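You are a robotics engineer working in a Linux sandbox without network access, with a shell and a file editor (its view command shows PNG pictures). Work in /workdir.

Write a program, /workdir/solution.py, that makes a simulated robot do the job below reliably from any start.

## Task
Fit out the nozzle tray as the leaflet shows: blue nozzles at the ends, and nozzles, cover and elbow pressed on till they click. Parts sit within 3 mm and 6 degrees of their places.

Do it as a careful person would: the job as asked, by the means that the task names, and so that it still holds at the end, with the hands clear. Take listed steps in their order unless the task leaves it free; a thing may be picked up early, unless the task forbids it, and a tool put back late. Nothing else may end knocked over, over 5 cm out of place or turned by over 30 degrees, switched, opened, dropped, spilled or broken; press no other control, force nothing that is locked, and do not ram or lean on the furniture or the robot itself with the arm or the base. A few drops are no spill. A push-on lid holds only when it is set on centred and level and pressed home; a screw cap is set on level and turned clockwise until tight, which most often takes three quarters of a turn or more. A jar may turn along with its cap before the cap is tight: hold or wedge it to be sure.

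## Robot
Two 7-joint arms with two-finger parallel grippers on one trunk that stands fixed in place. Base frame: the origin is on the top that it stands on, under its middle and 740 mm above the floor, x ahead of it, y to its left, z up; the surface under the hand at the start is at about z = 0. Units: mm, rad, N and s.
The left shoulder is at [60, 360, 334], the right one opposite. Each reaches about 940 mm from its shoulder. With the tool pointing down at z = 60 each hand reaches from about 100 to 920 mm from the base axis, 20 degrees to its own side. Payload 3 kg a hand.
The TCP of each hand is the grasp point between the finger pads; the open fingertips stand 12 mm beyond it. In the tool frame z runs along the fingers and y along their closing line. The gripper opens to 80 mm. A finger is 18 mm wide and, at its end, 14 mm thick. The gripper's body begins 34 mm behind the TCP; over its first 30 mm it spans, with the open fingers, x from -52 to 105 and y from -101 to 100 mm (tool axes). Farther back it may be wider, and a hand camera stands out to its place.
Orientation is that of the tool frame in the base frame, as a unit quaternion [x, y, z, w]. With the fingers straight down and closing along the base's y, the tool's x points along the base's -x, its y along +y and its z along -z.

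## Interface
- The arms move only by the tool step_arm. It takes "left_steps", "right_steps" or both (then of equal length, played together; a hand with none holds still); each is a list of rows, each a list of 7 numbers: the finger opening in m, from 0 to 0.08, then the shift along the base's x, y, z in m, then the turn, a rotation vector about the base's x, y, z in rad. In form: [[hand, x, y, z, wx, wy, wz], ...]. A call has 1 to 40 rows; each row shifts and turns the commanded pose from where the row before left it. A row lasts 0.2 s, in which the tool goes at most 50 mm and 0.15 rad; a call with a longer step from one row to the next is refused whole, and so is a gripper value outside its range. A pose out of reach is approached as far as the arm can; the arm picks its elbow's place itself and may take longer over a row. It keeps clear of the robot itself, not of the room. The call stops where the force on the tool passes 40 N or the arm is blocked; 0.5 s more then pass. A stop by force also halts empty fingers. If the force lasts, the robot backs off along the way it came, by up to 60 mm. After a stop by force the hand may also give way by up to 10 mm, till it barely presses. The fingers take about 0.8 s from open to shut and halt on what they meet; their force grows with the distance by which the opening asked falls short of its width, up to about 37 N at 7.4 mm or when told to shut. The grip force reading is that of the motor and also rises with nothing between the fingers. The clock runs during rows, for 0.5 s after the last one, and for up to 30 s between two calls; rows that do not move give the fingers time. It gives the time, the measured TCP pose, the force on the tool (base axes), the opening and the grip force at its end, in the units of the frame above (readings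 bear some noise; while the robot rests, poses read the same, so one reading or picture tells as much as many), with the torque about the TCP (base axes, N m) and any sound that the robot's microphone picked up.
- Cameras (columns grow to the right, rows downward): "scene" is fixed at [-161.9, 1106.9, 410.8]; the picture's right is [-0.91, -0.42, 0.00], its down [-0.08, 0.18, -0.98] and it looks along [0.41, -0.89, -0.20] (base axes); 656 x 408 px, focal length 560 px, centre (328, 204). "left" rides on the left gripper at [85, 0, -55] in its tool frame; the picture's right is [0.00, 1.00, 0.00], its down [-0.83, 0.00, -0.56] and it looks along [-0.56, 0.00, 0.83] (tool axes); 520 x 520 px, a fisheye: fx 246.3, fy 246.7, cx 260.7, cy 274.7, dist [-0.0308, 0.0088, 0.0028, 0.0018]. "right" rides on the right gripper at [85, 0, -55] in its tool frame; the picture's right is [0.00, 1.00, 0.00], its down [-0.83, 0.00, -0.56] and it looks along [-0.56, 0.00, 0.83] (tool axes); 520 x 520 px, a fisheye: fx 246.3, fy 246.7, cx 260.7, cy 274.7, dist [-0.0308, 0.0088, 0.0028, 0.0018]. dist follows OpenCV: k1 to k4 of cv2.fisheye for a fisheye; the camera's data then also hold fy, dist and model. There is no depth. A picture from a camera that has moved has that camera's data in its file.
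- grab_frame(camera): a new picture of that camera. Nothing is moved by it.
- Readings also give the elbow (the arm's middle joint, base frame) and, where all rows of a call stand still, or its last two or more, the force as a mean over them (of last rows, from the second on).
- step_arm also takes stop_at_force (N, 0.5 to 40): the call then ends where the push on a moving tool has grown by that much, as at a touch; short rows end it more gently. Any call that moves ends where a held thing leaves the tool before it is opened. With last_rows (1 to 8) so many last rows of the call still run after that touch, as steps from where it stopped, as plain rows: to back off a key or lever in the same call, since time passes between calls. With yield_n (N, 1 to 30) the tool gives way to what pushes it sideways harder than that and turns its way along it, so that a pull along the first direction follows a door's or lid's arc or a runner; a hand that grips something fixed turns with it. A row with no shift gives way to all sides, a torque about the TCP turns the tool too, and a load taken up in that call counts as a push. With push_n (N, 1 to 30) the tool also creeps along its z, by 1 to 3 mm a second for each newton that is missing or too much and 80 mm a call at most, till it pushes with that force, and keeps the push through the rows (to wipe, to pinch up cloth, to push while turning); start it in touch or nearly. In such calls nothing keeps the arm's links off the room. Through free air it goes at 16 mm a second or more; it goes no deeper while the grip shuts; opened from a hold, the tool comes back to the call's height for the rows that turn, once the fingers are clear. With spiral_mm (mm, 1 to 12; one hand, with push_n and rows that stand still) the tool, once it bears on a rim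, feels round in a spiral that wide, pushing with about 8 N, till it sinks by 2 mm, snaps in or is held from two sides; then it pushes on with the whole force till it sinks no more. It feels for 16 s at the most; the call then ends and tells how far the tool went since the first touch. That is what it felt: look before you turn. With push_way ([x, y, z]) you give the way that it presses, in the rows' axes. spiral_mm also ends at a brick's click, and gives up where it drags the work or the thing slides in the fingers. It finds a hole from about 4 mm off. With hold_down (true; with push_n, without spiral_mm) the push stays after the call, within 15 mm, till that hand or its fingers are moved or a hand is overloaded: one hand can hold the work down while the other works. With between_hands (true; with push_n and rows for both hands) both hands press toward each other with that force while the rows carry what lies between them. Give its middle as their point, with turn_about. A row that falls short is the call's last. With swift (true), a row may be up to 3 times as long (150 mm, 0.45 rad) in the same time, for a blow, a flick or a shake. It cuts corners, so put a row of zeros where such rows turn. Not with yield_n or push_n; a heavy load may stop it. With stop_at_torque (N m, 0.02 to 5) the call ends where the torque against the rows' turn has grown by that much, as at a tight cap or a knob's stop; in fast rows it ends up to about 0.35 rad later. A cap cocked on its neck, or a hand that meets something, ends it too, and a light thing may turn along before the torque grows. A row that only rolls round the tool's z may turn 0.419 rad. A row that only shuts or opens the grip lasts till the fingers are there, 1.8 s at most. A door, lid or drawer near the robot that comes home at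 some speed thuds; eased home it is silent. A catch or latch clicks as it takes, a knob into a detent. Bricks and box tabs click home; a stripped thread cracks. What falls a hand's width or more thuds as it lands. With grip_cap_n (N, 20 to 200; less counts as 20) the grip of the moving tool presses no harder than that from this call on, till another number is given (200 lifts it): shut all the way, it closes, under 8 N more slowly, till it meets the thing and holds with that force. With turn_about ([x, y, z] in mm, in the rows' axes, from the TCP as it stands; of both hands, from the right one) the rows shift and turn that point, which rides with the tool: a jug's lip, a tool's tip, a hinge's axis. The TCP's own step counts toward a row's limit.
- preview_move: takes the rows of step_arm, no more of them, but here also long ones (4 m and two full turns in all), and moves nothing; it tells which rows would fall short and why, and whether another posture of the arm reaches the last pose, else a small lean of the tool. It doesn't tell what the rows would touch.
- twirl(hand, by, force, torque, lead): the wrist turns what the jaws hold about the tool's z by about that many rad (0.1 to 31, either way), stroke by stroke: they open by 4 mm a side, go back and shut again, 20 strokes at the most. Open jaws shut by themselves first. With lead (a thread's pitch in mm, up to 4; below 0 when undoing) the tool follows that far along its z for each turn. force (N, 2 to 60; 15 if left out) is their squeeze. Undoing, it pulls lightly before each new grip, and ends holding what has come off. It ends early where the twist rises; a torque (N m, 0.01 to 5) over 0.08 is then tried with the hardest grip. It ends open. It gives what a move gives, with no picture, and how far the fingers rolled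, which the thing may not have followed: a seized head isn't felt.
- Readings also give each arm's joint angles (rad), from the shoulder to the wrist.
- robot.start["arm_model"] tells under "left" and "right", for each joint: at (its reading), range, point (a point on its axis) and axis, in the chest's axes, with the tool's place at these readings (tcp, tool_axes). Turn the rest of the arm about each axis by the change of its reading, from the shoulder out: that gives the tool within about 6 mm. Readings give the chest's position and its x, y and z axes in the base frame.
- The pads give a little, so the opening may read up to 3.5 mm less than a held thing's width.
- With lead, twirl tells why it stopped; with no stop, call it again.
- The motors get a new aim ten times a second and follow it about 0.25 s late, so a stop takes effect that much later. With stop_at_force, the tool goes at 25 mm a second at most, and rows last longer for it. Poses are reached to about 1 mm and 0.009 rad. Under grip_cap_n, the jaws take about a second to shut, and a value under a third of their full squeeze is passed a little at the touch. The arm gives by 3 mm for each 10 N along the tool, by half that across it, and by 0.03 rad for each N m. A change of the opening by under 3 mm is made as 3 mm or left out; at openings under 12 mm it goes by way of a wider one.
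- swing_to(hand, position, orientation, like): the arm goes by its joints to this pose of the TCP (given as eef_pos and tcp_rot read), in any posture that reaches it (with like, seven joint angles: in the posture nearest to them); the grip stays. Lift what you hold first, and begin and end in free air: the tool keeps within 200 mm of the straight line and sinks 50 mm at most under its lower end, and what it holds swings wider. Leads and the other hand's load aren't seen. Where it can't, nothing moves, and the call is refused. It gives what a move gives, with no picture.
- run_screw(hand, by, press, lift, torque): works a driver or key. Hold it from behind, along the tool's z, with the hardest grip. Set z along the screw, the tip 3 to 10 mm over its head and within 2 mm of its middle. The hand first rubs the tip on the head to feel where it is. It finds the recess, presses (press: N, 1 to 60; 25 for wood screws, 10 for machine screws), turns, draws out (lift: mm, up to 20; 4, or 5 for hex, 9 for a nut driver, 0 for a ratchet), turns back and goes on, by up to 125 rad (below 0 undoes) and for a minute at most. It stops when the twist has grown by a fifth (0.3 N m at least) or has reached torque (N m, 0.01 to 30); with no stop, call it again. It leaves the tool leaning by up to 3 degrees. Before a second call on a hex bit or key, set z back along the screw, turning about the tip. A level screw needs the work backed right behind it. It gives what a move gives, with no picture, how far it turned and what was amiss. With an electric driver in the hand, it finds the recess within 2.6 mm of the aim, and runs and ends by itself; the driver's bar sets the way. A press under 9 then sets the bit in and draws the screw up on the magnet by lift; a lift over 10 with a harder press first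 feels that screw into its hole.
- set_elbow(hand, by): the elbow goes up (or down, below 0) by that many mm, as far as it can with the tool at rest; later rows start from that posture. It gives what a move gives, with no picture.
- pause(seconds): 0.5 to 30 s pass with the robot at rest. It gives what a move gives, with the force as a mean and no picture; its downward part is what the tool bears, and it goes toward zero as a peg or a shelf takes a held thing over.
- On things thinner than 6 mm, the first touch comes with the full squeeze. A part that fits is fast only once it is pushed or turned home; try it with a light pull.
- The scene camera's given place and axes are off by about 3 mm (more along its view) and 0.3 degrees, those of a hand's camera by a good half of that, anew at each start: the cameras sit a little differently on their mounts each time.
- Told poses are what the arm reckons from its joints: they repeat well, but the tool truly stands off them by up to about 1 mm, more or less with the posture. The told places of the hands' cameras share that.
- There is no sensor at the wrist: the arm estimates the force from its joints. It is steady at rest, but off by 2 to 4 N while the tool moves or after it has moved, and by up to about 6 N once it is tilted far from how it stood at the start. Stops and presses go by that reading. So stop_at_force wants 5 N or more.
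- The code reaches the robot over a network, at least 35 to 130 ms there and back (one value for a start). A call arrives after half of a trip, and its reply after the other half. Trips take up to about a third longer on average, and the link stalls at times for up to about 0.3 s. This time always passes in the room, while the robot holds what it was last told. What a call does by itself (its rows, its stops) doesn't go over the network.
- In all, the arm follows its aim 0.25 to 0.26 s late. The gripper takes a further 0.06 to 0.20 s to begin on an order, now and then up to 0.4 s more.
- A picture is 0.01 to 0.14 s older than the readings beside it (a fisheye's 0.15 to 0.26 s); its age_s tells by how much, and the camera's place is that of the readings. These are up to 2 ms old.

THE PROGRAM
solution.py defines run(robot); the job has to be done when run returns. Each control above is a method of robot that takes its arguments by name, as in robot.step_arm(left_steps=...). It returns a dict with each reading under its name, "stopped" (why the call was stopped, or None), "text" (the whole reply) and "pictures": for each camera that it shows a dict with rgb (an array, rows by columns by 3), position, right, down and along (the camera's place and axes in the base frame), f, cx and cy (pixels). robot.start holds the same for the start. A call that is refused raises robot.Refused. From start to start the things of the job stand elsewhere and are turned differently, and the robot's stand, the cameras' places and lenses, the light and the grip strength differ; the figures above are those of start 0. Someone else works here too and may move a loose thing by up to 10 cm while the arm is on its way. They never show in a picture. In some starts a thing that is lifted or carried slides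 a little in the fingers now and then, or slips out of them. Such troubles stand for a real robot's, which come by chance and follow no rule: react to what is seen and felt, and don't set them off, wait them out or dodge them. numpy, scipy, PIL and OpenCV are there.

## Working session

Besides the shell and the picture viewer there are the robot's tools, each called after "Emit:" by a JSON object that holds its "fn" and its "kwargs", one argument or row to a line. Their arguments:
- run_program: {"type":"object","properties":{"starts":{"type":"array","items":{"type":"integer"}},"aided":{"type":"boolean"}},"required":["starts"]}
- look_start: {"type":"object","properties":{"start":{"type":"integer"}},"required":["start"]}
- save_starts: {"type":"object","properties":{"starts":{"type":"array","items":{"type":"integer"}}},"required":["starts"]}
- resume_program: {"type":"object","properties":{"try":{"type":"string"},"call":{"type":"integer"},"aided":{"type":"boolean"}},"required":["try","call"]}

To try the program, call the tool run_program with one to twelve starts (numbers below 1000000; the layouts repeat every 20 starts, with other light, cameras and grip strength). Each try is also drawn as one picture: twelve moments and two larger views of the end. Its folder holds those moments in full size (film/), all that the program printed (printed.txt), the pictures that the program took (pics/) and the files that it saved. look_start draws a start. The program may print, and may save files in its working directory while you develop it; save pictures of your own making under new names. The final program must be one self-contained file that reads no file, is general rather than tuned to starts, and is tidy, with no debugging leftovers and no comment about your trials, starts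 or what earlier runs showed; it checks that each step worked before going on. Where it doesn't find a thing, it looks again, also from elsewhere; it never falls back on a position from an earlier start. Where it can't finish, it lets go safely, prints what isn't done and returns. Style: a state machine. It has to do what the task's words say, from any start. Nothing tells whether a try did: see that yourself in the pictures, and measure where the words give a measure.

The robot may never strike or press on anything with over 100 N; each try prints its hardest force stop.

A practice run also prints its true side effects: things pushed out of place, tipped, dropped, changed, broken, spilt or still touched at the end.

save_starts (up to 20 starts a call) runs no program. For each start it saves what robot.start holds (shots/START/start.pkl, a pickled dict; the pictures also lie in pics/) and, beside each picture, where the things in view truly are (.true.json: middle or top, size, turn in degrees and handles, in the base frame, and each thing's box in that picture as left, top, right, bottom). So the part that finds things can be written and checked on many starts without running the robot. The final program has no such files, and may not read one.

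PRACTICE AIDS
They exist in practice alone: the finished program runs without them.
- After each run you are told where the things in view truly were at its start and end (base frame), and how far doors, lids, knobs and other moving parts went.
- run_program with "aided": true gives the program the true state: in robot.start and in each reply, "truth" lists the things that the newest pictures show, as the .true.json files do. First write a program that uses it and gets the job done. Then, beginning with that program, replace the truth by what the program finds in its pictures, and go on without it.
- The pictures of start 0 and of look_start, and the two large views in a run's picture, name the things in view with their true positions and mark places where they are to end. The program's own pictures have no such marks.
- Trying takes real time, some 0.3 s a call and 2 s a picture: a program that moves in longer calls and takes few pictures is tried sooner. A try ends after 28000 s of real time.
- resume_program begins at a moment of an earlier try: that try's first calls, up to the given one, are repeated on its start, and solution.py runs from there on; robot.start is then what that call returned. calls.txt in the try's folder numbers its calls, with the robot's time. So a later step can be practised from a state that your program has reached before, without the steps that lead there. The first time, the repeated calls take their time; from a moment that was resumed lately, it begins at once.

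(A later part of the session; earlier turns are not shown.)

```bash
cd /workdir; cat src/40_fit.py src/45_find.py src/47_scene.py
```

```text
# ---------------------------------------------------------------- fitting a shape's edges to pictures

OPPONENT = np.array([[0.58, 0.58, 0.58], [1.4, -1.4, 0.0], [0.8, 0.8, -1.6]], np.float32)


def own_hand(view):
    """The blockers that a view always has: the hand that carries its camera."""
    return [(Shape(fingers(view.gap) + HAND_BODY[:3]), view.tool)]


def visible_outline(shape, T, view, blockers=()):
    """The shape's edges at pose T as this view shows them: points and tangents in the shape's frame."""
    P, tangent = shape.outline(apply(inverse(T), view.eye))
    world = apply(T, P)
    seen = view.off_axis(world) < LENS_FIELD - 0.05
    for blocker, at in blockers:
        back = inverse(at)
        seen &= ~blocker.hides(apply(back, world), apply(back, view.eye), 0.3)
    return P[seen], tangent[seen]


def image_normals(view, T, P, tangent):
    uv = view.project(apply(T, P))
    along = unit(view.project(apply(T, P + 0.1 * tangent)) - uv)
    return uv, np.stack([-along[:, 1], along[:, 0]], -1)


def find_edges(view, uv, normal, reach):
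    """For each point the nearest strong edge along its normal: its offset in pixels and its contrast."""
    s = np.arange(-reach - 1.5, reach + 1.51, 0.5)
    side = np.stack([normal[:, 1], -normal[:, 0]], -1)
    line = uv[:, None] + s[:, None] * normal[:, None]
    colour = sum(view.sample(line + k * side[:, None]) for k in (-1, 0, 1)) @ OPPONENT.T / 3
    slope = np.linalg.norm(colour[:, 4:] - colour[:, :-4], axis=-1)
    slope /= np.sqrt(colour[..., 0].mean(1, keepdims=True) + 0.1)
    left, mid, right, s = slope[:, :-2], slope[:, 1:-1], slope[:, 2:], s[3:-3]
    merit = np.sqrt(mid) * ((mid >= left) & (mid > right)) * np.exp(-0.7 * (s / reach) ** 2)
    i, k = np.arange(len(uv)), merit.argmax(1)
    left, mid, right = left[i, k], mid[i, k], right[i, k]
    offset = s[k] + 0.25 * (left - right) / np.minimum(left - 2 * mid + right, -1e-6)
    found = merit[i, k] > 0
    return np.where(found, offset, 0), np.where(found, mid, 0)


class Fit:
    """A fitted pose, with the share of the outline that lies on edges of the pictures."""

    def __init__(self, T, support):
        self.T, self.support = T, support


def fit_edges(shape, T, sights, sigma, frame=None, reaches=(5, 3, 2, 1.5)):
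    """Refine pose T on sights, a list of (view, blockers).

    sigma tells how far the pose may stray along and about the axes of frame (mm, degrees; by default
    the base's axes at the shape's origin).
    """
    frame = pose(T[:3, 3]) if frame is None else frame
    rest = inverse(frame) @ T
    sigma = np.r_[sigma[:3], np.radians(sigma[3:])]
    free = np.flatnonzero(sigma)

    def placed(x):
        full = np.zeros(6)
        full[free] = x * sigma[free]
        return frame @ twist(full) @ rest

    x, support = np.zeros(len(free)), 0.0
    for reach in reaches:
        now, found = placed(x), []
        for view, blockers in sights:
            P, tangent = visible_outline(shape, now, view, blockers)
            if len(P):
                uv, normal = image_normals(view, now, P, tangent)
                offset, contrast = find_edges(view, uv, normal, reach)
                found.append((view, P, uv + offset[:, None] * normal, normal, contrast))
        if not found:
            return Fit(T, 0.0)

        def misses(y):
            at = placed(y)
            return np.concatenate([((v.project(apply(at, P)) - aim) * n).sum(1) for v, P, aim, n, _ in found])

        contrast = np.concatenate([f[4] for f in found])
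        trust = np.clip((contrast - 0.03) / 0.15, 0, 1)
        r = misses(x)
        J = np.stack([(misses(x + 0.01 * e) - r) / 0.01 for e in np.eye(len(x))], 1)
        dx = np.zeros(len(x))
        for scale in (1.0, 0.6, 0.4, 0.3):
            w = trust / (1 + ((r + J @ dx) / (scale * reach)) ** 2) ** 2
            dx = -np.linalg.solve(J.T @ (w[:, None] * J) + np.eye(len(x)), J.T @ (w * r) + x)
        x = x + dx
        support = float(np.mean((np.abs(misses(x)) < 0.8) & (contrast > 0.06)))
    return Fit(placed(x), support)


def search_edges(shape, T, sights, spans, steps, frame=None):
    """The few distinct poses near T whose outlines lie best on edges, from a grid along and about the axes of frame."""
    frame = pose(T[:3, 3]) if frame is None else frame
    ticks = [step * np.arange(-int(span / step), int(span / step) + 1) for span, step in zip(spans, steps)]
    moves = np.stack(np.meshgrid(*ticks), -1).reshape(-1, 6)
    poses = np.tile(np.eye(4), (len(moves), 1, 1))
    poses[:, :3, 3], poses[:, :3, :3] = moves[:, :3], Rotation.from_rotvec(np.radians(moves[:, 3:])).as_matrix()
    poses = frame @ poses @ inverse(frame) @ T
    strengths, outlines = [], []
    for view, blockers in sights:
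        P, tangent = visible_outline(shape, T, view, blockers)
        if len(P):
            _, normal = image_normals(view, T, P, tangent)
            uv = view.project(P @ poses[:, :3, :3].transpose(0, 2, 1) + poses[:, None, :3, 3])
            one, other = (view.sample(uv + k * normal) @ OPPONENT.T for k in (1.3, -1.3))
            step = np.linalg.norm(one - other, axis=-1) / np.sqrt(np.abs(one + other)[..., 0] / 2 + 0.1)
            strengths.append(step / (step + 0.25))
            outlines.append(uv)
    if not strengths:
        return [T]
    merit = np.hstack(strengths).mean(1) - 0.01 * ((moves / np.maximum(spans, 1e-6)) ** 2).sum(1)
    outlines, best, least = np.hstack(outlines), [], 0.75 * merit.max()
    while not best or len(best) < 4 and merit.max() > max(least, 0):
        best.append(merit.argmax())
        merit[np.linalg.norm(outlines - outlines[best[-1]], axis=-1).mean(1) < 3.5] = 0
    return list(poses[best])


def fit_best(shape, starts, sights, sigma, frame=None, reaches=(3, 2, 1.5)):
    """Refine each of the starts; a later one has to fit clearly better than the first."""
    fits = [fit_edges(shape, T, sights, sigma, frame, reaches) for T in starts]
    return max(fits, key=lambda fit: fit.support + 0.1 * (fit is fits[0]))


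def calibrate_mount(view):
    """Where the camera truly sits on the hand, from its own open finger pads; None if they are not made out."""
    marks = pad_marks(view.gap)
    P, tangent = marks.outline(np.zeros(3))
    _, normal = image_normals(view, view.tool, P, tangent)
    lateral = np.arange(-4, 4.1, 0.8)
    offsets = np.stack(np.meshgrid(lateral, lateral, np.arange(-9, 9.1)), -1).reshape(-1, 3) @ MOUNT[:3, :3].T
    uv = view.project(apply(view.tool, P[None] + offsets[:, None]))
    one, other = (np.abs(view.sample(uv + k * normal).mean(-1)) + 0.02 for k in (1.5, -1.5))
    start = view.tool @ pose(offsets[np.abs(np.log(one / other)).sum(1).argmax()])
    fit = fit_edges(marks, start, [(view, ())], (3, 3, 3, 0, 0, 0), reaches=(2, 1.5, 1.5))
    return inverse(fit.T) @ view.tool @ MOUNT if fit.support > 0.6 else None

# ---------------------------------------------------------------- finding things by colour and silhouette

# Mean and spread of each material in log(r / b), log(r b / g g) and log brightness, after white balance.
MATERIALS = {
    "wood": ((0.50, -0.12, -0.28), (0.11, 0.04, 0.30)),
    "rack": ((0.66, -0.10, -0.45), (0.13, 0.05, 0.35)),
    "shade": ((0.80, -0.18, -1.30), (0.25, 0.10, 0.40)),
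    "table": ((-0.11, -0.07, -0.27), (0.05, 0.03, 0.20)),
    "liner": ((-0.17, 0.0, -0.38), (0.05, 0.03, 0.22)),
    "cover": ((-0.03, -0.04, -0.02), (0.045, 0.03, 0.14)),
    "white": ((0.06, -0.03, 0.10), (0.09, 0.035, 0.30)),
    "dark": ((-0.03, 0.0, -1.6), (0.20, 0.12, 0.45)),
    "blue": ((-1.0, -0.04, -0.5), (0.25, 0.12, 0.45)),
    "red": ((1.15, 0.34, -0.5), (0.25, 0.10, 0.40)),
    "brass": ((0.95, -0.55, -0.7), (0.25, 0.18, 0.45)),
}
PLAN_HEIGHT = 20.0


def material_shares(rgb):
    r, g, b = np.moveaxis(np.log(np.maximum(rgb, 0) + 0.02), -1, 0)
    feature = np.stack([r - b, r + b - 2 * g, (r + g + b) / 3], -1)
    odds = {name: (1 + (((feature - np.float32(mean)) / np.float32(spread)) ** 2).sum(-1) / 6) ** -4.5
            / np.float32(np.prod(spread)) for name, (mean, spread) in MATERIALS.items()}
    total = sum(odds.values())
    return {name: value / total for name, value in odds.items()}


def disc(size):
    return cv2.getStructuringElement(cv2.MORPH_ELLIPSE, (int(size) | 1,) * 2)


class Plan:
    """A view thrown on a level plane, a pixel a millimetre, with the share of each material in each pixel."""

    def __init__(self, view):
        self.view = view
        half = int(min(1.6 * (view.eye[2] - PLAN_HEIGHT), 440))
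        self.corner = view.eye[:2] - half
        x, y = np.meshgrid(*[np.arange(2 * half, dtype=np.float32)] * 2)
        self.points = np.stack([x + self.corner[0], y + self.corner[1], np.full_like(x, PLAN_HEIGHT)], -1)
        self.valid = in_sight(view.tool, self.points)
        self.rgb = cv2.GaussianBlur(view.sample(view.project(self.points)), (0, 0), 0.6)
        self.shares = material_shares(self.rgb)

    def pixels(self, P):
        eye = self.view.eye
        scale = (eye[2] - PLAN_HEIGHT) / np.maximum(eye[2] - P[..., 2:], 5)
        return eye[:2] + (P[..., :2] - eye[:2]) * scale - self.corner

    def point(self, pixel, z):
        eye = self.view.eye
        return np.r_[eye[:2] + (pixel + self.corner - eye[:2]) * (eye[2] - z) / (eye[2] - PLAN_HEIGHT), z]

    def silhouette(self, shape, T, origin=(0, 0), size=None, scale=1.0):
        mask = np.zeros(self.valid.shape if size is None else (size, size), np.uint8)
        for corners in shape.corners:
            hull = cv2.convexHull(((self.pixels(apply(T, corners)) - origin) * scale * 16).astype(np.int32))
            cv2.fillConvexPoly(mask, hull, 255, cv2.LINE_AA, 4)
        return mask > 180

    def mean_inside(self, values, shape, T):
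        inside = self.silhouette(shape, T)
        return values[inside].sum() / max(1, inside.sum())

    def likeness(self, kind):
        """How much each pixel looks like the kind; for small things, beyond what its wider surroundings do."""
        like = sum(weight * self.shares[name] for name, weight in kind.paint.items())
        if not kind.plate:
            wide = cv2.morphologyEx(cv2.blur(like, (3, 3)), cv2.MORPH_OPEN, np.ones((2 * kind.width + 3,) * 2))
            like = np.maximum(like - wide, 0) / np.maximum(1 - wide, 0.25)
        return like * self.valid

    def match(self, kind, like, pixel, search, poses):
        """Slide the silhouettes of the poses about the pixel; gives (overlap, pose) for each, the best first."""
        scale, radius = (0.4, 210) if kind.plate else (1.0, 45)
        size, wide = int(2 * radius * scale), int(2 * (radius + search) * scale)
        warp = np.c_[np.eye(2), radius + search - pixel] * scale
        window = cv2.warpAffine(cv2.blur(like, (int(1 / scale) | 1,) * 2), warp, (wide, wide))
        scored = []
        for T in poses:
            inside = self.silhouette(kind.shape, T, pixel - radius, size, scale).astype(np.float32)
            band = cv2.dilate(inside, disc(11)) - cv2.dilate(inside, disc(3))
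            overlap = (cv2.matchTemplate(window, inside, cv2.TM_CCORR)
                       / (cv2.matchTemplate(window, band, cv2.TM_CCORR) + inside.sum() + 1))
            _, best, _, at = cv2.minMaxLoc(overlap)
            moved = self.point(self.pixels(T[:3, 3]) + np.array(at) / scale - search, T[2, 3])
            scored.append((best, pose(moved, T[:3, :3])))
        return sorted(scored, key=lambda item: -item[0])


class Thing:
    """A thing of some kind at a pose, with the view in which it was last found."""

    def __init__(self, kind, T, view=None, score=1.0):
        self.kind, self.T, self.view, self.score = kind, T, view, score

    @property
    def middle(self):
        return apply(self.T, self.kind.points.mean(0))

    @property
    def merit(self):
        return self.score - np.linalg.norm(self.view.eye - self.middle) / 1000

    def shows_from(self, tool, share=0.9):
        return in_sight(tool, apply(self.T, self.kind.points)).mean() > share

    @property
    def upright(self):
        return angle(self.T[:3, 2], EZ) < (50 if self.kind.plate else 35)

    @property
    def upside_down(self):
        return angle(self.T[:3, 2], EZ) > 115


def blobs(like, kind):
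    """The largest patches that look like the kind: their middle pixel, how far to search from it, and their mask."""
    solid = cv2.morphologyEx((cv2.blur(like, (3, 3)) > 0.35).astype(np.uint8), cv2.MORPH_OPEN, disc(0.35 * kind.width))
    _, labels, boxes, centres = cv2.connectedComponentsWithStats(solid)
    for label in 1 + np.argsort(-boxes[1:, 4])[:4 if kind.plate else 14]:
        search = int(np.clip(boxes[label, 2:4].max() / 2, 10, 120 if kind.plate else 25))
        if boxes[label, 4] > kind.least_area:
            yield centres[label], search, labels == label


def find_things(plan, kind, like, poses_at, sights, fallen):
    """The things of a kind in a plan, given how much each pixel looks like it.

    poses_at(pixel, rests) places rests under a pixel; if something has fallen, things may also lean.
    """
    found = []

    def best_fit(pixel, search, rests, sigma, most, doubt):
        things = [Thing(kind, pose(), plan.view, 0.0)]
        for overlap, T in distinct(plan.match(kind, like, pixel, search, poses_at(pixel, rests)), most):
            fit = fit_edges(kind.shape, T, sights, sigma)
            if kind.plate:
                starts = search_edges(kind.shape, fit.T, sights, (20, 0, 0, 0, 0, 0), (1,) * 6, fit.T)
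                fit = fit_best(kind.shape, starts, sights, sigma)
            things.append(Thing(kind, fit.T, plan.view, (overlap + fit.support) / 2 - doubt))
        return max(things, key=lambda thing: thing.score)

    for pixel, search, blob in blobs(like, kind):
        while (like * blob).sum() > kind.least_area:
            sigma, most = ((4, 4, 6, 3, 3, 3), 1) if kind.plate else ((2, 2, 1, 2, 2, 8), 3)
            best = best_fit(pixel, search, kind.rests, sigma, most, 0)
            if fallen and (0.15 if kind.plate else 0.4) < best.score < 0.78:
                sigma = (4, 4, 8, 6, 6, 3) if kind.plate else (2, 2, 1.5, 6, 6, 8)
                leaning = best_fit(pixel, search, kind.leanings(best.T), sigma, 5, 0.06)
                best = max(best, leaning, key=lambda thing: thing.score)
            if best.score < (0.6 if kind.plate else 0.48):
                break
            found.append(best)
            like = like * ~cv2.dilate(plan.silhouette(kind.shape, best.T).astype(np.uint8), disc(5)).astype(bool)
    return sorted(found, key=lambda thing: -thing.score)


def distinct(matches, most):
    """The best matches that are good enough and differ in how they are turned, and the best with each end up."""
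    kept = []
    for overlap, T in matches:
        if overlap > max(0.3, matches[0][0] - 0.15):
            first_such = all(round(T[2, 2]) != round(other[2, 2]) for _, other in kept)
            new = all(np.linalg.norm(rotation_between(T, other)) > 0.3 for _, other in kept)
            if first_such or new and len(kept) < most:
                kept.append((overlap, T))
    return kept


def find_kit(views):
    """The kit's frame: first from the wooden board with the dark tray on it, then from the edges of both."""
    cell, half = 4.0, 120
    x, y = np.meshgrid(cell * np.arange(-half, 175 + half), cell * np.arange(-125 - half, 125 + half))
    P = np.stack([x, y, np.full_like(x, BOARD_TOP)], -1)
    total, seen = np.zeros(x.shape), np.zeros(x.shape)
    for view in views:
        shares = material_shares(view.sample(view.project(P)))
        total += in_sight(view.tool, P) * (shares["wood"] + shares["rack"] - 0.15)
        seen += in_sight(view.tool, P)
    wood, best = np.float32(total / np.maximum(seen, 1)), (-np.inf, None)
    window = P[:2 * half, :2 * half] - P[half, half] * (1, 1, 0)
    for yaw in range(-130, -49, 2):
        Q = apply(turn(EZ, -yaw), window)
        outside = BOARD.distance(Q)
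        pattern = 2.0 * ((outside <= 0) & (TRAY.distance(Q) > 0)) - (outside < 30)
        _, score, _, (i, j) = cv2.minMaxLoc(cv2.matchTemplate(wood, np.float32(pattern), cv2.TM_CCORR))
        best = max(best, (score, pose(P[j + half, i + half] * (1, 1, 0)) @ turn(EZ, yaw)), key=lambda item: item[0])
    sights = [(view, own_hand(view)) for view in views]
    starts = search_edges(KIT, best[1], sights, (9, 9, 0, 0, 0, 2), (1.5, 1.5, 1, 1, 1, 0.4))
    fit = fit_best(KIT, starts, sights, (4, 4, 0, 0, 0, 2), reaches=(5, 3, 2, 1.5))
    return fit.T if fit.support > 0.35 else None


def find_leaflet(views, kit):
    """The leaflet's foot: the line behind the board along which the table gives way to bright paper."""
    x, y = np.meshgrid(np.arange(-520, 521, 4.0), np.arange(BOARD.hi[1] + 4, BOARD.hi[1] + 160))
    P = apply(kit, np.stack([x, y, np.ones_like(x)], -1))
    total, seen = np.zeros(x.shape), np.zeros(x.shape)
    for view in views:
        near, far = (view.sample(view.project(P + k * kit[:3, 1]))[..., 0] for k in (-4, 4))
        total += in_sight(view.tool, P) * np.clip(np.log(np.abs(far) + 0.02) - np.log(np.abs(near) + 0.02), 0, 0.6)
        seen += in_sight(view.tool, P)
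    step, best = np.float32(total / np.maximum(seen, 1)), (0.12, None)
    for yaw in np.arange(-12, 12.1, 0.5):
        along = np.arange(-LEAFLET_WIDTH // 8, LEAFLET_WIDTH // 8 + 1)
        rise = np.round(4 * along * np.tan(np.radians(yaw))).astype(int)
        score = np.mean([np.roll(step, (-j, -i), (0, 1)) for i, j in zip(along, rise)], axis=0)
        at = np.unravel_index(score.argmax(), score.shape)
        best = max(best, (score[at], kit @ shift(x[at], y[at]) @ turn(EZ, yaw)), key=lambda item: item[0])
    return None if best[1] is None else best[1] @ turn(EX, -LEAFLET_LEAN)

# ---------------------------------------------------------------- what stands where

SURE = 0.64


class Scene:
    """The kit, the leaflet, the loose parts, those that are fitted, and the kinds of which one may have fallen."""

    def __init__(self):
        self.kit, self.leaflet, self.tray, self.loose, self.fitted = None, None, None, [], []
        self.fallen = set()

    def set_up(self, views):
        self.kit = find_kit(views)
        if self.kit is not None:
            self.leaflet, self.tray = find_leaflet(views, self.kit), Thing(EMPTY_TRAY, self.kit)

    def grounds(self, without=None):
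        """The level faces that a thing can rest on, as (box, pose)."""
        faces = [(box, self.kit) for box in (BOARD, RACK, STAND, TRAY.solids[0])]
        plates = [t for t in self.loose + self.fitted if t.kind.plate and t.kind is not without]
        return faces + [(t.kind.shape.solids[0], t.T) for t in plates]

    def ground(self, p, without=None):
        heights = [0.0]
        for box, T in self.grounds(without):
            q = apply(inverse(T), p)
            if np.all((box.lo < q)[:2] & (q < box.hi)[:2]):
                heights.append(apply(T, (q[0], q[1], box.hi[2]))[2])
        return max(heights)

    def resting_poses(self, plan, kind, pixel, rests):
        """How a thing seen at the pixel could rest: on the lowest ground that this line of sight allows."""
        poses = []
        for rest, yaws in rests:
            height = apply(rest, kind.points.mean(0))[2]
            if kind.plate:
                p = plan.point(pixel, BOARD_TOP + height)
                places = [p - height * EZ] if p[2] > self.ground(p, kind) else []
            elif apply(rest, kind.points)[:, 2].min() < -2:
                sockets = [apply(self.kit, (x, y, 0)) for x, y in SOCKETS]
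                places = [p + self.ground(p) * EZ for p in sockets]
                places = [p for p in places if np.linalg.norm(plan.pixels(p + height * EZ) - pixel) < 14]
            else:
                z = 0.0
                while self.ground(plan.point(pixel, z + height)) > z + 1.5:
                    z += 1
                places = [plan.point(pixel, z + height) - height * EZ]
                places[0][2] = max(self.ground(places[0]), z - 2) if z else 0.0
            poses += [pose(p) @ turn(EZ, yaw) @ rest for p in places for yaw in yaws]
        return poses

    def blockers(self, without=None):
        """What can hide a thing's edges."""
        things = [(t.kind.shape, t.T) for t in [self.tray] + self.fitted if t is not without]
        return things + [(Shape([RACK, STAND]), self.kit)]

    def taken(self, plan, kind):
        """The pixels that belong to something else than a loose thing of this kind."""
        taken = ~plan.valid
        if self.leaflet is not None:
            eye, P = apply(inverse(self.leaflet), plan.view.eye), apply(inverse(self.leaflet), plan.points)
            crossing = eye[0] + (P[..., 0] - eye[0]) * eye[1] / np.minimum(eye[1] - P[..., 1], -1e-6)
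            taken |= (P[..., 1] > -1) & (np.abs(crossing) < LEAFLET_WIDTH / 2 + 25)
        if kind.plate:
            known = [] if kind in self.fallen else [(TRAY, self.kit)]
        else:
            known = [(Shape([LABEL]), self.kit)] + [(t.kind.shape, t.T) for t in self.fitted if not t.kind.plate]
            known += [(Shape(t.kind.shape.solids[-1:]), t.T) for t in self.loose + self.fitted if t.kind.plate]
        for shape, T in known:
            taken |= cv2.dilate(plan.silhouette(shape, T).astype(np.uint8), disc(5)).astype(bool)
        return taken

    def base(self, step):
        return next(t for t in [self.tray] + self.fitted if t.kind is step.base)

    def place(self, kind):
        """Where the tray, the liner or the cover belongs."""
        return raised(self.kit, LEVELS[kind])

    def seat(self, step):
        return self.place(step.base) @ step.seat

    def in_tray(self, T, above=0):
        """Whether a pose lies within the tray's walls, or at most so far above them."""
        return bool(np.all(np.abs(apply(inverse(self.kit), T[:3, 3])) < (150, 31, RIM + above)))

    def spacing(self, P, without=None):
        """How far each point is from all that stands on the board and the table."""
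        solids = [(FIXTURES, self.kit)] + [(t.kind.shape, t.T) for t in self.loose + self.fitted if t is not without]
        solids += [(LEAFLET, self.leaflet)] if self.leaflet is not None else []
        return np.min([shape.distance(apply(inverse(T), P)) for shape, T in solids], axis=0)

    def over_ground(self, P):
        return np.minimum(P[..., 2], BOARD.distance(apply(inverse(self.kit), P)))

    def room(self, tool, gap):
        """How near the hand comes to anything; its height over the ground counts 2 mm more."""
        P = apply(tool, hand_points(round(gap)))
        return min(self.spacing(P).min(), self.over_ground(P + 2 * EZ).min())

    def update(self, plan, kinds=PARTS):
        """Take in a plan: forget the loose things that it leaves in doubt, and note those that it shows."""
        view = plan.view
        for kind in kinds:
            like = plan.likeness(kind)
            for old in [t for t in self.loose if t.kind is kind and t.shows_from(view.tool)]:
                doubtful = old.score < SURE or plan.mean_inside(like, kind.shape, old.T) < 0.2
                if doubtful and angle(view.eye - old.middle, EZ) < 40:
                    self.loose.remove(old)
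            for new in self.find(plan, kind, like):
                same = self.same_as(new)
                firm = [(t.kind.shape, t.T) for t in self.loose + self.fitted if t.kind.plate and t not in same]
                firm += [(FIXTURES, self.kit)] + ([(LEAFLET, self.leaflet)] if self.leaflet is not None else [])
                free = all(shape.distance(apply(inverse(T), new.middle)) > 1 - 4 * kind.plate for shape, T in firm)
                better = all(new.merit > t.merit - (0 if t.view is view else 0.1) for t in same)
                if free and better and new.shows_from(view.tool, 0.75 if kind.plate and kind in self.fallen else 0.9):
                    self.note(new)

    def find(self, plan, kind, like):
        """The loose things of a kind in a plan. A plate that fell into its place is in shade, and told by its edges."""
        if sum(t.kind is kind for t in self.fitted) == sum(step.kind is kind for step in STEPS):
            return []
        sights = [(plan.view, self.blockers() + own_hand(plan.view))]
        if kind.plate and kind in self.fallen and plan.mean_inside(like, kind.shape, self.place(kind)) > 0.25:
            fit = fit_edges(kind.shape, self.place(kind), sights, (1.5, 1.5, 1, 0.3, 0.3, 0.5))
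            if fit.support > 0.6:
                return [Thing(kind, fit.T, plan.view, (1 + fit.support) / 2)]
        return find_things(plan, kind, like * ~self.taken(plan, kind), partial(self.resting_poses, plan, kind),
                           sights, kind in self.fallen)

    def same_as(self, new):
        reach = 150 if new.kind.plate else 14
        return [t for t in self.loose if t.kind is new.kind and np.linalg.norm(t.middle - new.middle) < reach]

    def note(self, new):
        self.loose = [t for t in self.loose if t not in self.same_as(new)] + [new]
```

```bash
cd /workdir; cat dev/trace.py dev/build.sh dev/tr.sh dev/resume.sh dev/inject_small.py dev/sub.py dev/snap.py; ls tries 2>/dev/null | tail -20; ls
```

```text
# ======== dev tracing
import pickle, time, sys
_LOG=[]; _OUT=open('trace.txt','w'); _TRUTH=[None]; _JOB=[None]
def tp(*a): print(*a,file=_OUT,flush=True)
def _f(T):
    return f"{np.round(T[:3,3],1)} r{np.round(np.degrees(Rotation.from_matrix(T[:3,:3]).as_rotvec()),1)}"
def _wrap_state(name):
    f=getattr(Job,name)
    def g(self):
        t=time.process_time(); tp(f"== {name} [{self.steps[0].kind.name if self.steps else ''}] t={self.left.readings['time_s']} call={_CALLS[0]}")
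        _snap(self,name)
        if self.left.readings['time_s']>3500 and name not in('finish','lay_down'): print('WATCHDOG'); return None
        try: r=f(self)
        except Exception as e: tp('   !!',type(e).__name__,e); raise
        finally: _dump()
        if name in('choose','inspect','make_room') and self.grip and self.grip.arm and self.part:
            g_=self.grip; tp(f"   part {self.part.middle.round(1)} up={self.part.upright} sc={self.part.score:.2f} grip {g_.arm.side} cost {g_.cost:.1f}{' M'*g_.makeshift} w{g_.width:.1f} o{g_.opening:.0f} at {g_.tool[:3,3].round(1)} yaw {yaw_of(g_.tool):.0f} lean {angle(g_.tool[:3,2],-EZ):.0f} room {self.scene.room(g_.tool,g_.opening):.1f} cpu {time.process_time()-t:.1f}")
        return r
    g.__name__=name; setattr(Job,name,g)
for _n in 'survey choose search inspect make_room approach pick route hand_over lay_down present slip_in insert wring push_home release press check_tray reseat check recover finish'.split(): _wrap_state(_n)
_CALLS=[0]; _SAVED=[0]
def _dump():
    with open('views.pkl','ab') as f:
        while _LOG: pickle.dump(_LOG.pop(0),f)
_take=Arm.take
def take(self,reply):
    v=_take(self,reply); v.index=_SAVED[0]; _SAVED[0]+=1; j=_JOB[0]
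    _LOG.append(dict(side=self.side,pic=reply['pictures'][self.side],gap=self.gap,mount=self.mount,truth=reply.get('truth'),label=sys._getframe(2).f_code.co_name,
        hold=None if not j or j.holder is None else j.hold.copy(),part=None if not j or not j.part else (j.part.kind.name,j.part.T.copy()),
        kit=j and j.scene.kit,leaflet=j and j.scene.leaflet,tray=j and j.scene.tray and j.scene.tray.T,loose=j and [(t.kind.name,t.T,t.score) for t in j.scene.loose],fitted=j and [(t.kind.name,t.T) for t in j.scene.fitted]))
    _TRUTH[0]=reply.get('truth'); tp(f"   view {v.index} {self.side} {_LOG[-1]['label']} tool {v.tool[:3,3].round(1)} aimerr {(v.tool-self.aim)[:3,3].round(1) if hasattr(self,'aim') else ''}")
    return v
Arm.take=take
_fit=fit_edges
_NM={id(NOZZLE):'drip',id(CONE):'cone',id(ELBOW):'elbow',id(LINER):'liner',id(COVER):'cover',id(EMPTY_TRAY.shape):'nozzle tray'}
def _say(who,shape,T,r):
    if who not in('best_fit','calibrate_mount','<listcomp>','fit_best'):
        s=''
        if _TRUTH[0] and id(shape) in _NM:
            P=shape.surface(10); c=apply(r.T,(P.min(0)+P.max(0))/2); c=c if shape is not ELBOW else apply(r.T,(10,0,6))
            ts=[t for t in _TRUTH[0] if _NM[id(shape)] in t['name']]
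            if ts:
                t=min(ts,key=lambda t:np.linalg.norm(c-t['centre'])); s=f" ERR {(c-t['centre']).round(1)} tilt {angle(r.T[:3,2],EZ):.1f}/{t['tilt']} yaw {heading(r.T[:3,0]):.1f}/{t['yaw']}"
        tp(f"   fit {who} {_NM.get(id(shape))} sup {r.support:.2f} at {r.T[:3,3].round(1)} d {(r.T-T)[:3,3].round(1)}{s}")
    return r
def fit_edges(shape,T,*a,**k): return _say(sys._getframe(1).f_code.co_name,shape,T,_fit(shape,T,*a,**k))
_fb=fit_best
def fit_best(shape,S,*a,**k): return _say(sys._getframe(1).f_code.co_name,shape,S[0],_fb(shape,S,*a,**k))
_fih=Job.find_in_hand
def find_in_hand(self,view):
    old=self.hold; _fih(self,view); d=self.hold@inverse(old); tp('   hold',self.hold[:3,3].round(1),'change',(self.hold-old)[:3,3].round(1),np.degrees(rotation_between(old,self.hold)).round(1))
Job.find_in_hand=find_in_hand
_follow=Arm.follow
def follow(self,path,opening=None,**o):
    r=_follow(self,path,opening,**o); who=sys._getframe(1).f_code.co_name; who=sys._getframe(2).f_code.co_name if who=='follow2' else who
    if who=='slide': tp(f"   joints {self.side} {self.aim[:3,3].round(0)} yaw {yaw_of(self.aim):.0f} lean {angle(self.aim[:3,2],-EZ):.0f} {np.round(r[self.side+'_joint angles'],1)}")
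    if who!='slide' or r['halted'] or r.get('heard'):
        tp(f"   {who} {self.side} {o or ''} at {self.measured[:3,3].round(1)} goal {path[-1][:3,3].round(1)} F {r[self.side+'_ft_force']} gap {self.gap} {r.get('heard') or ''} {(r['halted'] or '').split('hand): ')[-1][:50]}", [l for l in r['text'].splitlines() if 'first touch' in l] if 'spiral_mm' in o else '')
    return r
Arm.follow=follow
_swing=Arm.swing
def swing(self,goal,like=None):
    b=np.round(self.readings[self.side+'_joint angles'],1); _swing(self,goal,like); tp(f"   swing {self.side} {b} -> {np.round(self.readings[self.side+'_joint angles'],1)} err {(self.measured-goal)[:3,3].round(1)}")
Arm.swing=swing
class _Counting:
    def __init__(s,r): s.r=r; s.start=r.start; s.Refused=r.Refused
    def __getattr__(s,n):
        _CALLS[0]+=1; return getattr(s.r,n)
import io,base64,types
_FIXED=list(PARTS)+[EMPTY_TRAY]+list(STEPS)
class _P(pickle.Pickler):
    def persistent_id(s,o):
        for i,x in enumerate(_FIXED):
            if o is x: return str(i)
        if isinstance(o,_Counting): return 'robot'
        if isinstance(o,dict) and 'rgb' in o: return 'none'
        if isinstance(o,np.ndarray) and o.size>100000: return 'none'
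        if isinstance(o,type) and globals().get(o.__name__) is o and o.__module__==__name__: return 'c'+o.__name__
def _snap(j,name):
    b=io.BytesIO(); _P(b).dump((name,j,_SAVED[0]))
    with open('snaps.txt','a') as f: print(_CALLS[0],name,base64.b64encode(b.getvalue()).decode(),file=f)
RESUME=None
Rod.fillet=0.0
def run(robot):
    global MOST_TROUBLES; MOST_TROUBLES=DEV_TROUBLES
    np.set_printoptions(suppress=True); r=_Counting(robot)
    if RESUME:
        class U(pickle.Unpickler):
            def persistent_load(s,i): return r if i=='robot' else None if i=='none' else globals()[i[1:]] if i[0]=='c' else _FIXED[int(i)]
        name,j,_SAVED[0]=U(io.BytesIO(base64.b64decode(RESUME[1]))).load(); _CALLS[0]=RESUME[0]; _SAVED[0]=0
        for k,v in vars(Job(r) if 0 else j).items(): pass
        _JOB[0]=j; first=getattr(j,name)
        if 'experiment' in globals(): experiment(j); _dump(); return
        real=j.survey; j.survey=lambda:(j.__dict__.pop('survey'),first)[1]
    else: j=Job(r)
    _JOB[0]=j; j.run(); _dump(); tp('END',j.left.readings['time_s'],[s.kind.name for s in j.steps])
DEV_TROUBLES=9
#!/bin/bash
# usage: build.sh [extra files...]  -> solution.py
cd /workdir; cat src/*.py "$@" > solution.py; python -m py_compile solution.py
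#!/bin/bash
# usage: tr.sh RUN [from-pattern]  short trace
grep -v "   slide .* gap [0-9.]* *$\|   joints\|view \|== route\|   grip \|   hold" /workdir/runs/$1*/trace.txt | sed 's/{.stop_at_force.: [0-9]*}//; s/the force on the tool changed by as much as was as/TOUCH/; s/  */ /g; s/\[ /[/g' | cut -c1-190
#!/bin/bash
# usage: resume.sh RUN CALL [STATE] [extra.py]
cd /workdir; L=$(grep "^$2 $3" runs/$1*/snaps.txt | head -1); set -- "$1" "$2" "$3" "$4"
echo "RESUME=($2,'$(echo $L | cut -d' ' -f3)')" > /tmp/res.py; echo "resume at $(echo $L | cut -d' ' -f1,2)"
dev/build.sh dev/trace.py /tmp/res.py $4

# dev only: small parts dropped at random
_RNG=[None]; _fol2=Arm.follow; _DROPPED={}
def follow2(self,path,opening=None,**o):
    j=_JOB[0]
    if _RNG[0] is None: _RNG[0]=np.random.default_rng(int(abs(self.robot.start['left_eef_pos'][0]*10+self.robot.start['right_eef_pos'][1]*1000))+SEED)
    if j and j.holder is self and len(path)>3 and not o and opening is None and sys._getframe(2).f_code.co_name=='go' and sys._getframe(3).f_code.co_name in('travel','present') and sys._getframe(3).f_code.co_name!='x':
        k=j.part.kind
        if not k.plate and _RNG[0].random()<0.3 and _DROPPED.get(len(j.steps),0)<2:
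            _DROPPED[len(j.steps)]=_DROPPED.get(len(j.steps),0)+1
            n=int(_RNG[0].integers(max(1,len(path)//3),len(path)-1)); _fol2(self,path[:n]+[path[n-1]]); tp('   INJECT drop',k.name,self.aim[:3,3].round())
            _fol2(self,[self.aim],self.gap+12); r=_fol2(self,[raised(self.aim,1)],0); r['halted']='injected drop'; return r
    return _fol2(self,path,opening,**o)
Arm.follow=follow2
SEED=0
def sub(f,a,b):
    f='/workdir/src/'+[x for x in __import__('os').listdir('/workdir/src') if x.startswith(f)][0]
    s=open(f).read(); assert s.count(a)==1,(f,s.count(a),a); open(f,'w').write(s.replace(a,b))
def between(f,a,b,new):
    f='/workdir/src/'+[x for x in __import__('os').listdir('/workdir/src') if x.startswith(f)][0]
    s=open(f).read(); i=s.index(a); k=s.index(b,i+1) if b else len(s); open(f,'w').write(s[:i]+new+s[k:])
from lib import *
import io,base64
_FIXED=list(PARTS)+[EMPTY_TRAY]+list(STEPS)
def snap(run,call,state=''):
    for l in open(glob.glob(f'/workdir/runs/{run}*/snaps.txt')[-1]):
        c,s,b=l.split()
        if int(c)==call and s.startswith(state):
            class U(pickle.Unpickler):
                def persistent_load(s,i): return None if i in('robot','none') else globals()[i[1:]] if i[0]=='c' else _FIXED[int(i)]
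                def find_class(s,m,n): return globals()[n] if n in globals() and not m.startswith(('numpy','builtins','collections')) else super().find_class(m,n)
            return U(io.BytesIO(base64.b64decode(b))).load()[1]
__pycache__
dev
lay.py
pics
runs
shots
solution.py
src
start0
v
```

```bash
cd /workdir; ls runs | tail -30; for f in runs/*/trace.txt; do if ! grep -q INJECT $f; then grep -B12 "slipped\|left the tool\|leaves the tool\|slip" $f | grep "^==\|!!\|slip" | tr '\n' '|' | sed "s/^/$(basename $(dirname $f)) /; s/  */ /g" | cut -c1-330; echo; fi; done | grep -v "^$" | tail -40
```

```text
046_start27
047_start23
047_start24
047_start27
047_start58
048_start23
049_start25
049_start26
049_start30
049_start31
050_start25
050_start30
050_start31
050_start32
051_start25
051_start30
051_start31
051_start32
052_start32
052_start34
052_start35
052_start39
053_start32
053_start34
053_start35
053_start39
054_start32
054_start34
054_start35
054_start39
018_start23 == route [liner] t=150.0 call=46|== present [liner] t=150.0 call=46|== slip_in [liner] t=158.3 call=50| !! Trouble it sticks 13 mm above its seat|== recover [liner] t=167.8 call=52|== route [liner] t=169.2 call=53|== present [liner] t=169.2 call=53|== slip_in [liner] t=172.7 call=57| !! Trouble it sticks 5 mm above i
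020_start23 == route [liner] t=45.4 call=18|== present [liner] t=45.4 call=18|== slip_in [liner] t=53.8 call=22|
021_start23 == route [liner] t=45.0 call=18|== present [liner] t=45.0 call=18|== slip_in [liner] t=53.3 call=22|
024_start23 == route [liner] t=45.6 call=18|== present [liner] t=45.6 call=18|== slip_in [liner] t=53.9 call=22|
027_start23 == route [liner] t=42.6 call=18|== present [liner] t=42.6 call=18|== slip_in [liner] t=51.0 call=22|== route [cover] t=584.0 call=279|== present [cover] t=584.0 call=279|== slip_in [cover] t=592.6 call=283|
029_start23 == slip_in [liner] t=57.7 call=22|
029_start28 == slip_in [liner] t=58.7 call=22|
031_start22 == slip_in [cover] t=57.2 call=23|== slip_in [cover] t=69.8 call=32|
031_start23 == slip_in [cover] t=59.5 call=22|
032_start20 == slip_in [cover] t=62.9 call=22|
032_start22 == slip_in [cover] t=60.7 call=22|
032_start23 == slip_in [cover] t=58.5 call=22|
033_start20 == slip_in [liner] t=54.4 call=22|
033_start21 == slip_in [liner] t=51.1 call=22|
033_start28 == slip_in [liner] t=51.7 call=22|== approach [blue nozzle] t=414.7 call=219|== pick [blue nozzle] t=417.5 call=221|== route [blue nozzle] t=424.1 call=225|== present [blue nozzle] t=424.1 call=225| !! Trouble the right arm was halted: stopped in row 4 (right hand): the held thing left the tool; the commanded pose is
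033_start33 == slip_in [liner] t=54.1 call=22|== slip_in [liner] t=66.2 call=28|
040_start20 == slip_in [liner] t=58.1 call=22|== slip_in [cover] t=756.3 call=366|
040_start21 == slip_in [liner] t=55.2 call=22|== slip_in [cover] t=797.4 call=407|
040_start28 == slip_in [liner] t=56.9 call=22|== route [white nozzle] t=221.2 call=115|== present [white nozzle] t=221.2 call=115| !! Trouble the left arm was halted: stopped in row 6 (left hand): the held thing left the tool; the commanded pose is now the measured one|== approach [white nozzle] t=276.4 call=135|== pick [white n
040_start33 == slip_in [liner] t=58.0 call=22|== slip_in [cover] t=697.0 call=373|
044_start22 == slip_in [liner] t=58.9 call=22|== slip_in [cover] t=643.5 call=351|
044_start27 == slip_in [liner] t=55.8 call=22|
044_start28 == slip_in [liner] t=59.2 call=22|== approach [blue nozzle] t=529.1 call=256|== pick [blue nozzle] t=533.0 call=258|== route [blue nozzle] t=539.9 call=262|== hand_over [blue nozzle] t=539.9 call=262| !! Trouble the right arm was halted: stopped in row 12 (right hand): the held thing left the tool; the commanded pose
044_start36 == slip_in [liner] t=58.7 call=22|== slip_in [cover] t=923.8 call=399|
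044_start47 == slip_in [liner] t=57.0 call=22|
044_start49 == slip_in [liner] t=57.3 call=22|== approach [white nozzle] t=339.3 call=156|== pick [white nozzle] t=343.1 call=158|== route [white nozzle] t=350.2 call=162|== lay_down [white nozzle] t=350.2 call=162| !! Trouble the right arm was halted: stopped in row 3 (right hand): the held thing left the tool; the commanded po
044_start57 == slip_in [liner] t=59.8 call=22|== slip_in [cover] t=688.4 call=353|
044_start58 == slip_in [liner] t=57.9 call=22|== approach [white nozzle] t=324.2 call=137|== pick [white nozzle] t=328.1 call=139|== route [white nozzle] t=334.8 call=143|== hand_over [white nozzle] t=334.8 call=143| !! Trouble the right arm was halted: stopped in row 6 (right hand): the held thing left the tool; the commanded p
047_start23 == slip_in [liner] t=52.6 call=22|
047_start24 == slip_in [liner] t=54.3 call=22|== slip_in [cover] t=828.5 call=405|
047_start27 == slip_in [liner] t=52.6 call=22|== slip_in [cover] t=935.0 call=413|
047_start58 == slip_in [liner] t=53.4 call=22|== approach [white nozzle] t=498.3 call=190|== pick [white nozzle] t=507.6 call=192|== route [white nozzle] t=514.2 call=196|== lay_down [white nozzle] t=514.2 call=196| !! Trouble the right arm was halted: stopped in row 6 (right hand): the held thing left the tool; the commanded po
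048_start23 == slip_in [cover] t=658.9 call=337|
```

```bash
cd /workdir; grep -h -A0 "   grip .* gap" runs/05[1-4]*/trace.txt | awk '{for(i=1;i<=NF;i++) if($i=="gap") print int($(i+1)*2)/2}' | sort -n | uniq -c | tr '\n' ' ' | sed 's/  */ /g'
```

```text
 20 3.5 47 4 31 6.5 11 7 8 10.5 1 11 1 11.5 16 12.5 17 13 3 14 30 14.5 23 15 1 16 3 16.5 3 17 11 17.5 3 18 24 18.5 13 19 19 19.5 14 20 2 21.5 5 22 6 22.5 11 23 9 23.5 1 24 2 24.5 1 26 5 26.5 2 27 4 28 3 28.5 2 29 4 29.5 10 30 1 30.5 1 31 6 31.5 1 33.5 3 34.5 8 35 3 36.5 1 38 1 41 2 41.5 2 42.5 4 47.5 1 48 1 48.5 8 53.5 1 54.5 2 55 1 61.5 1 79.5 
```

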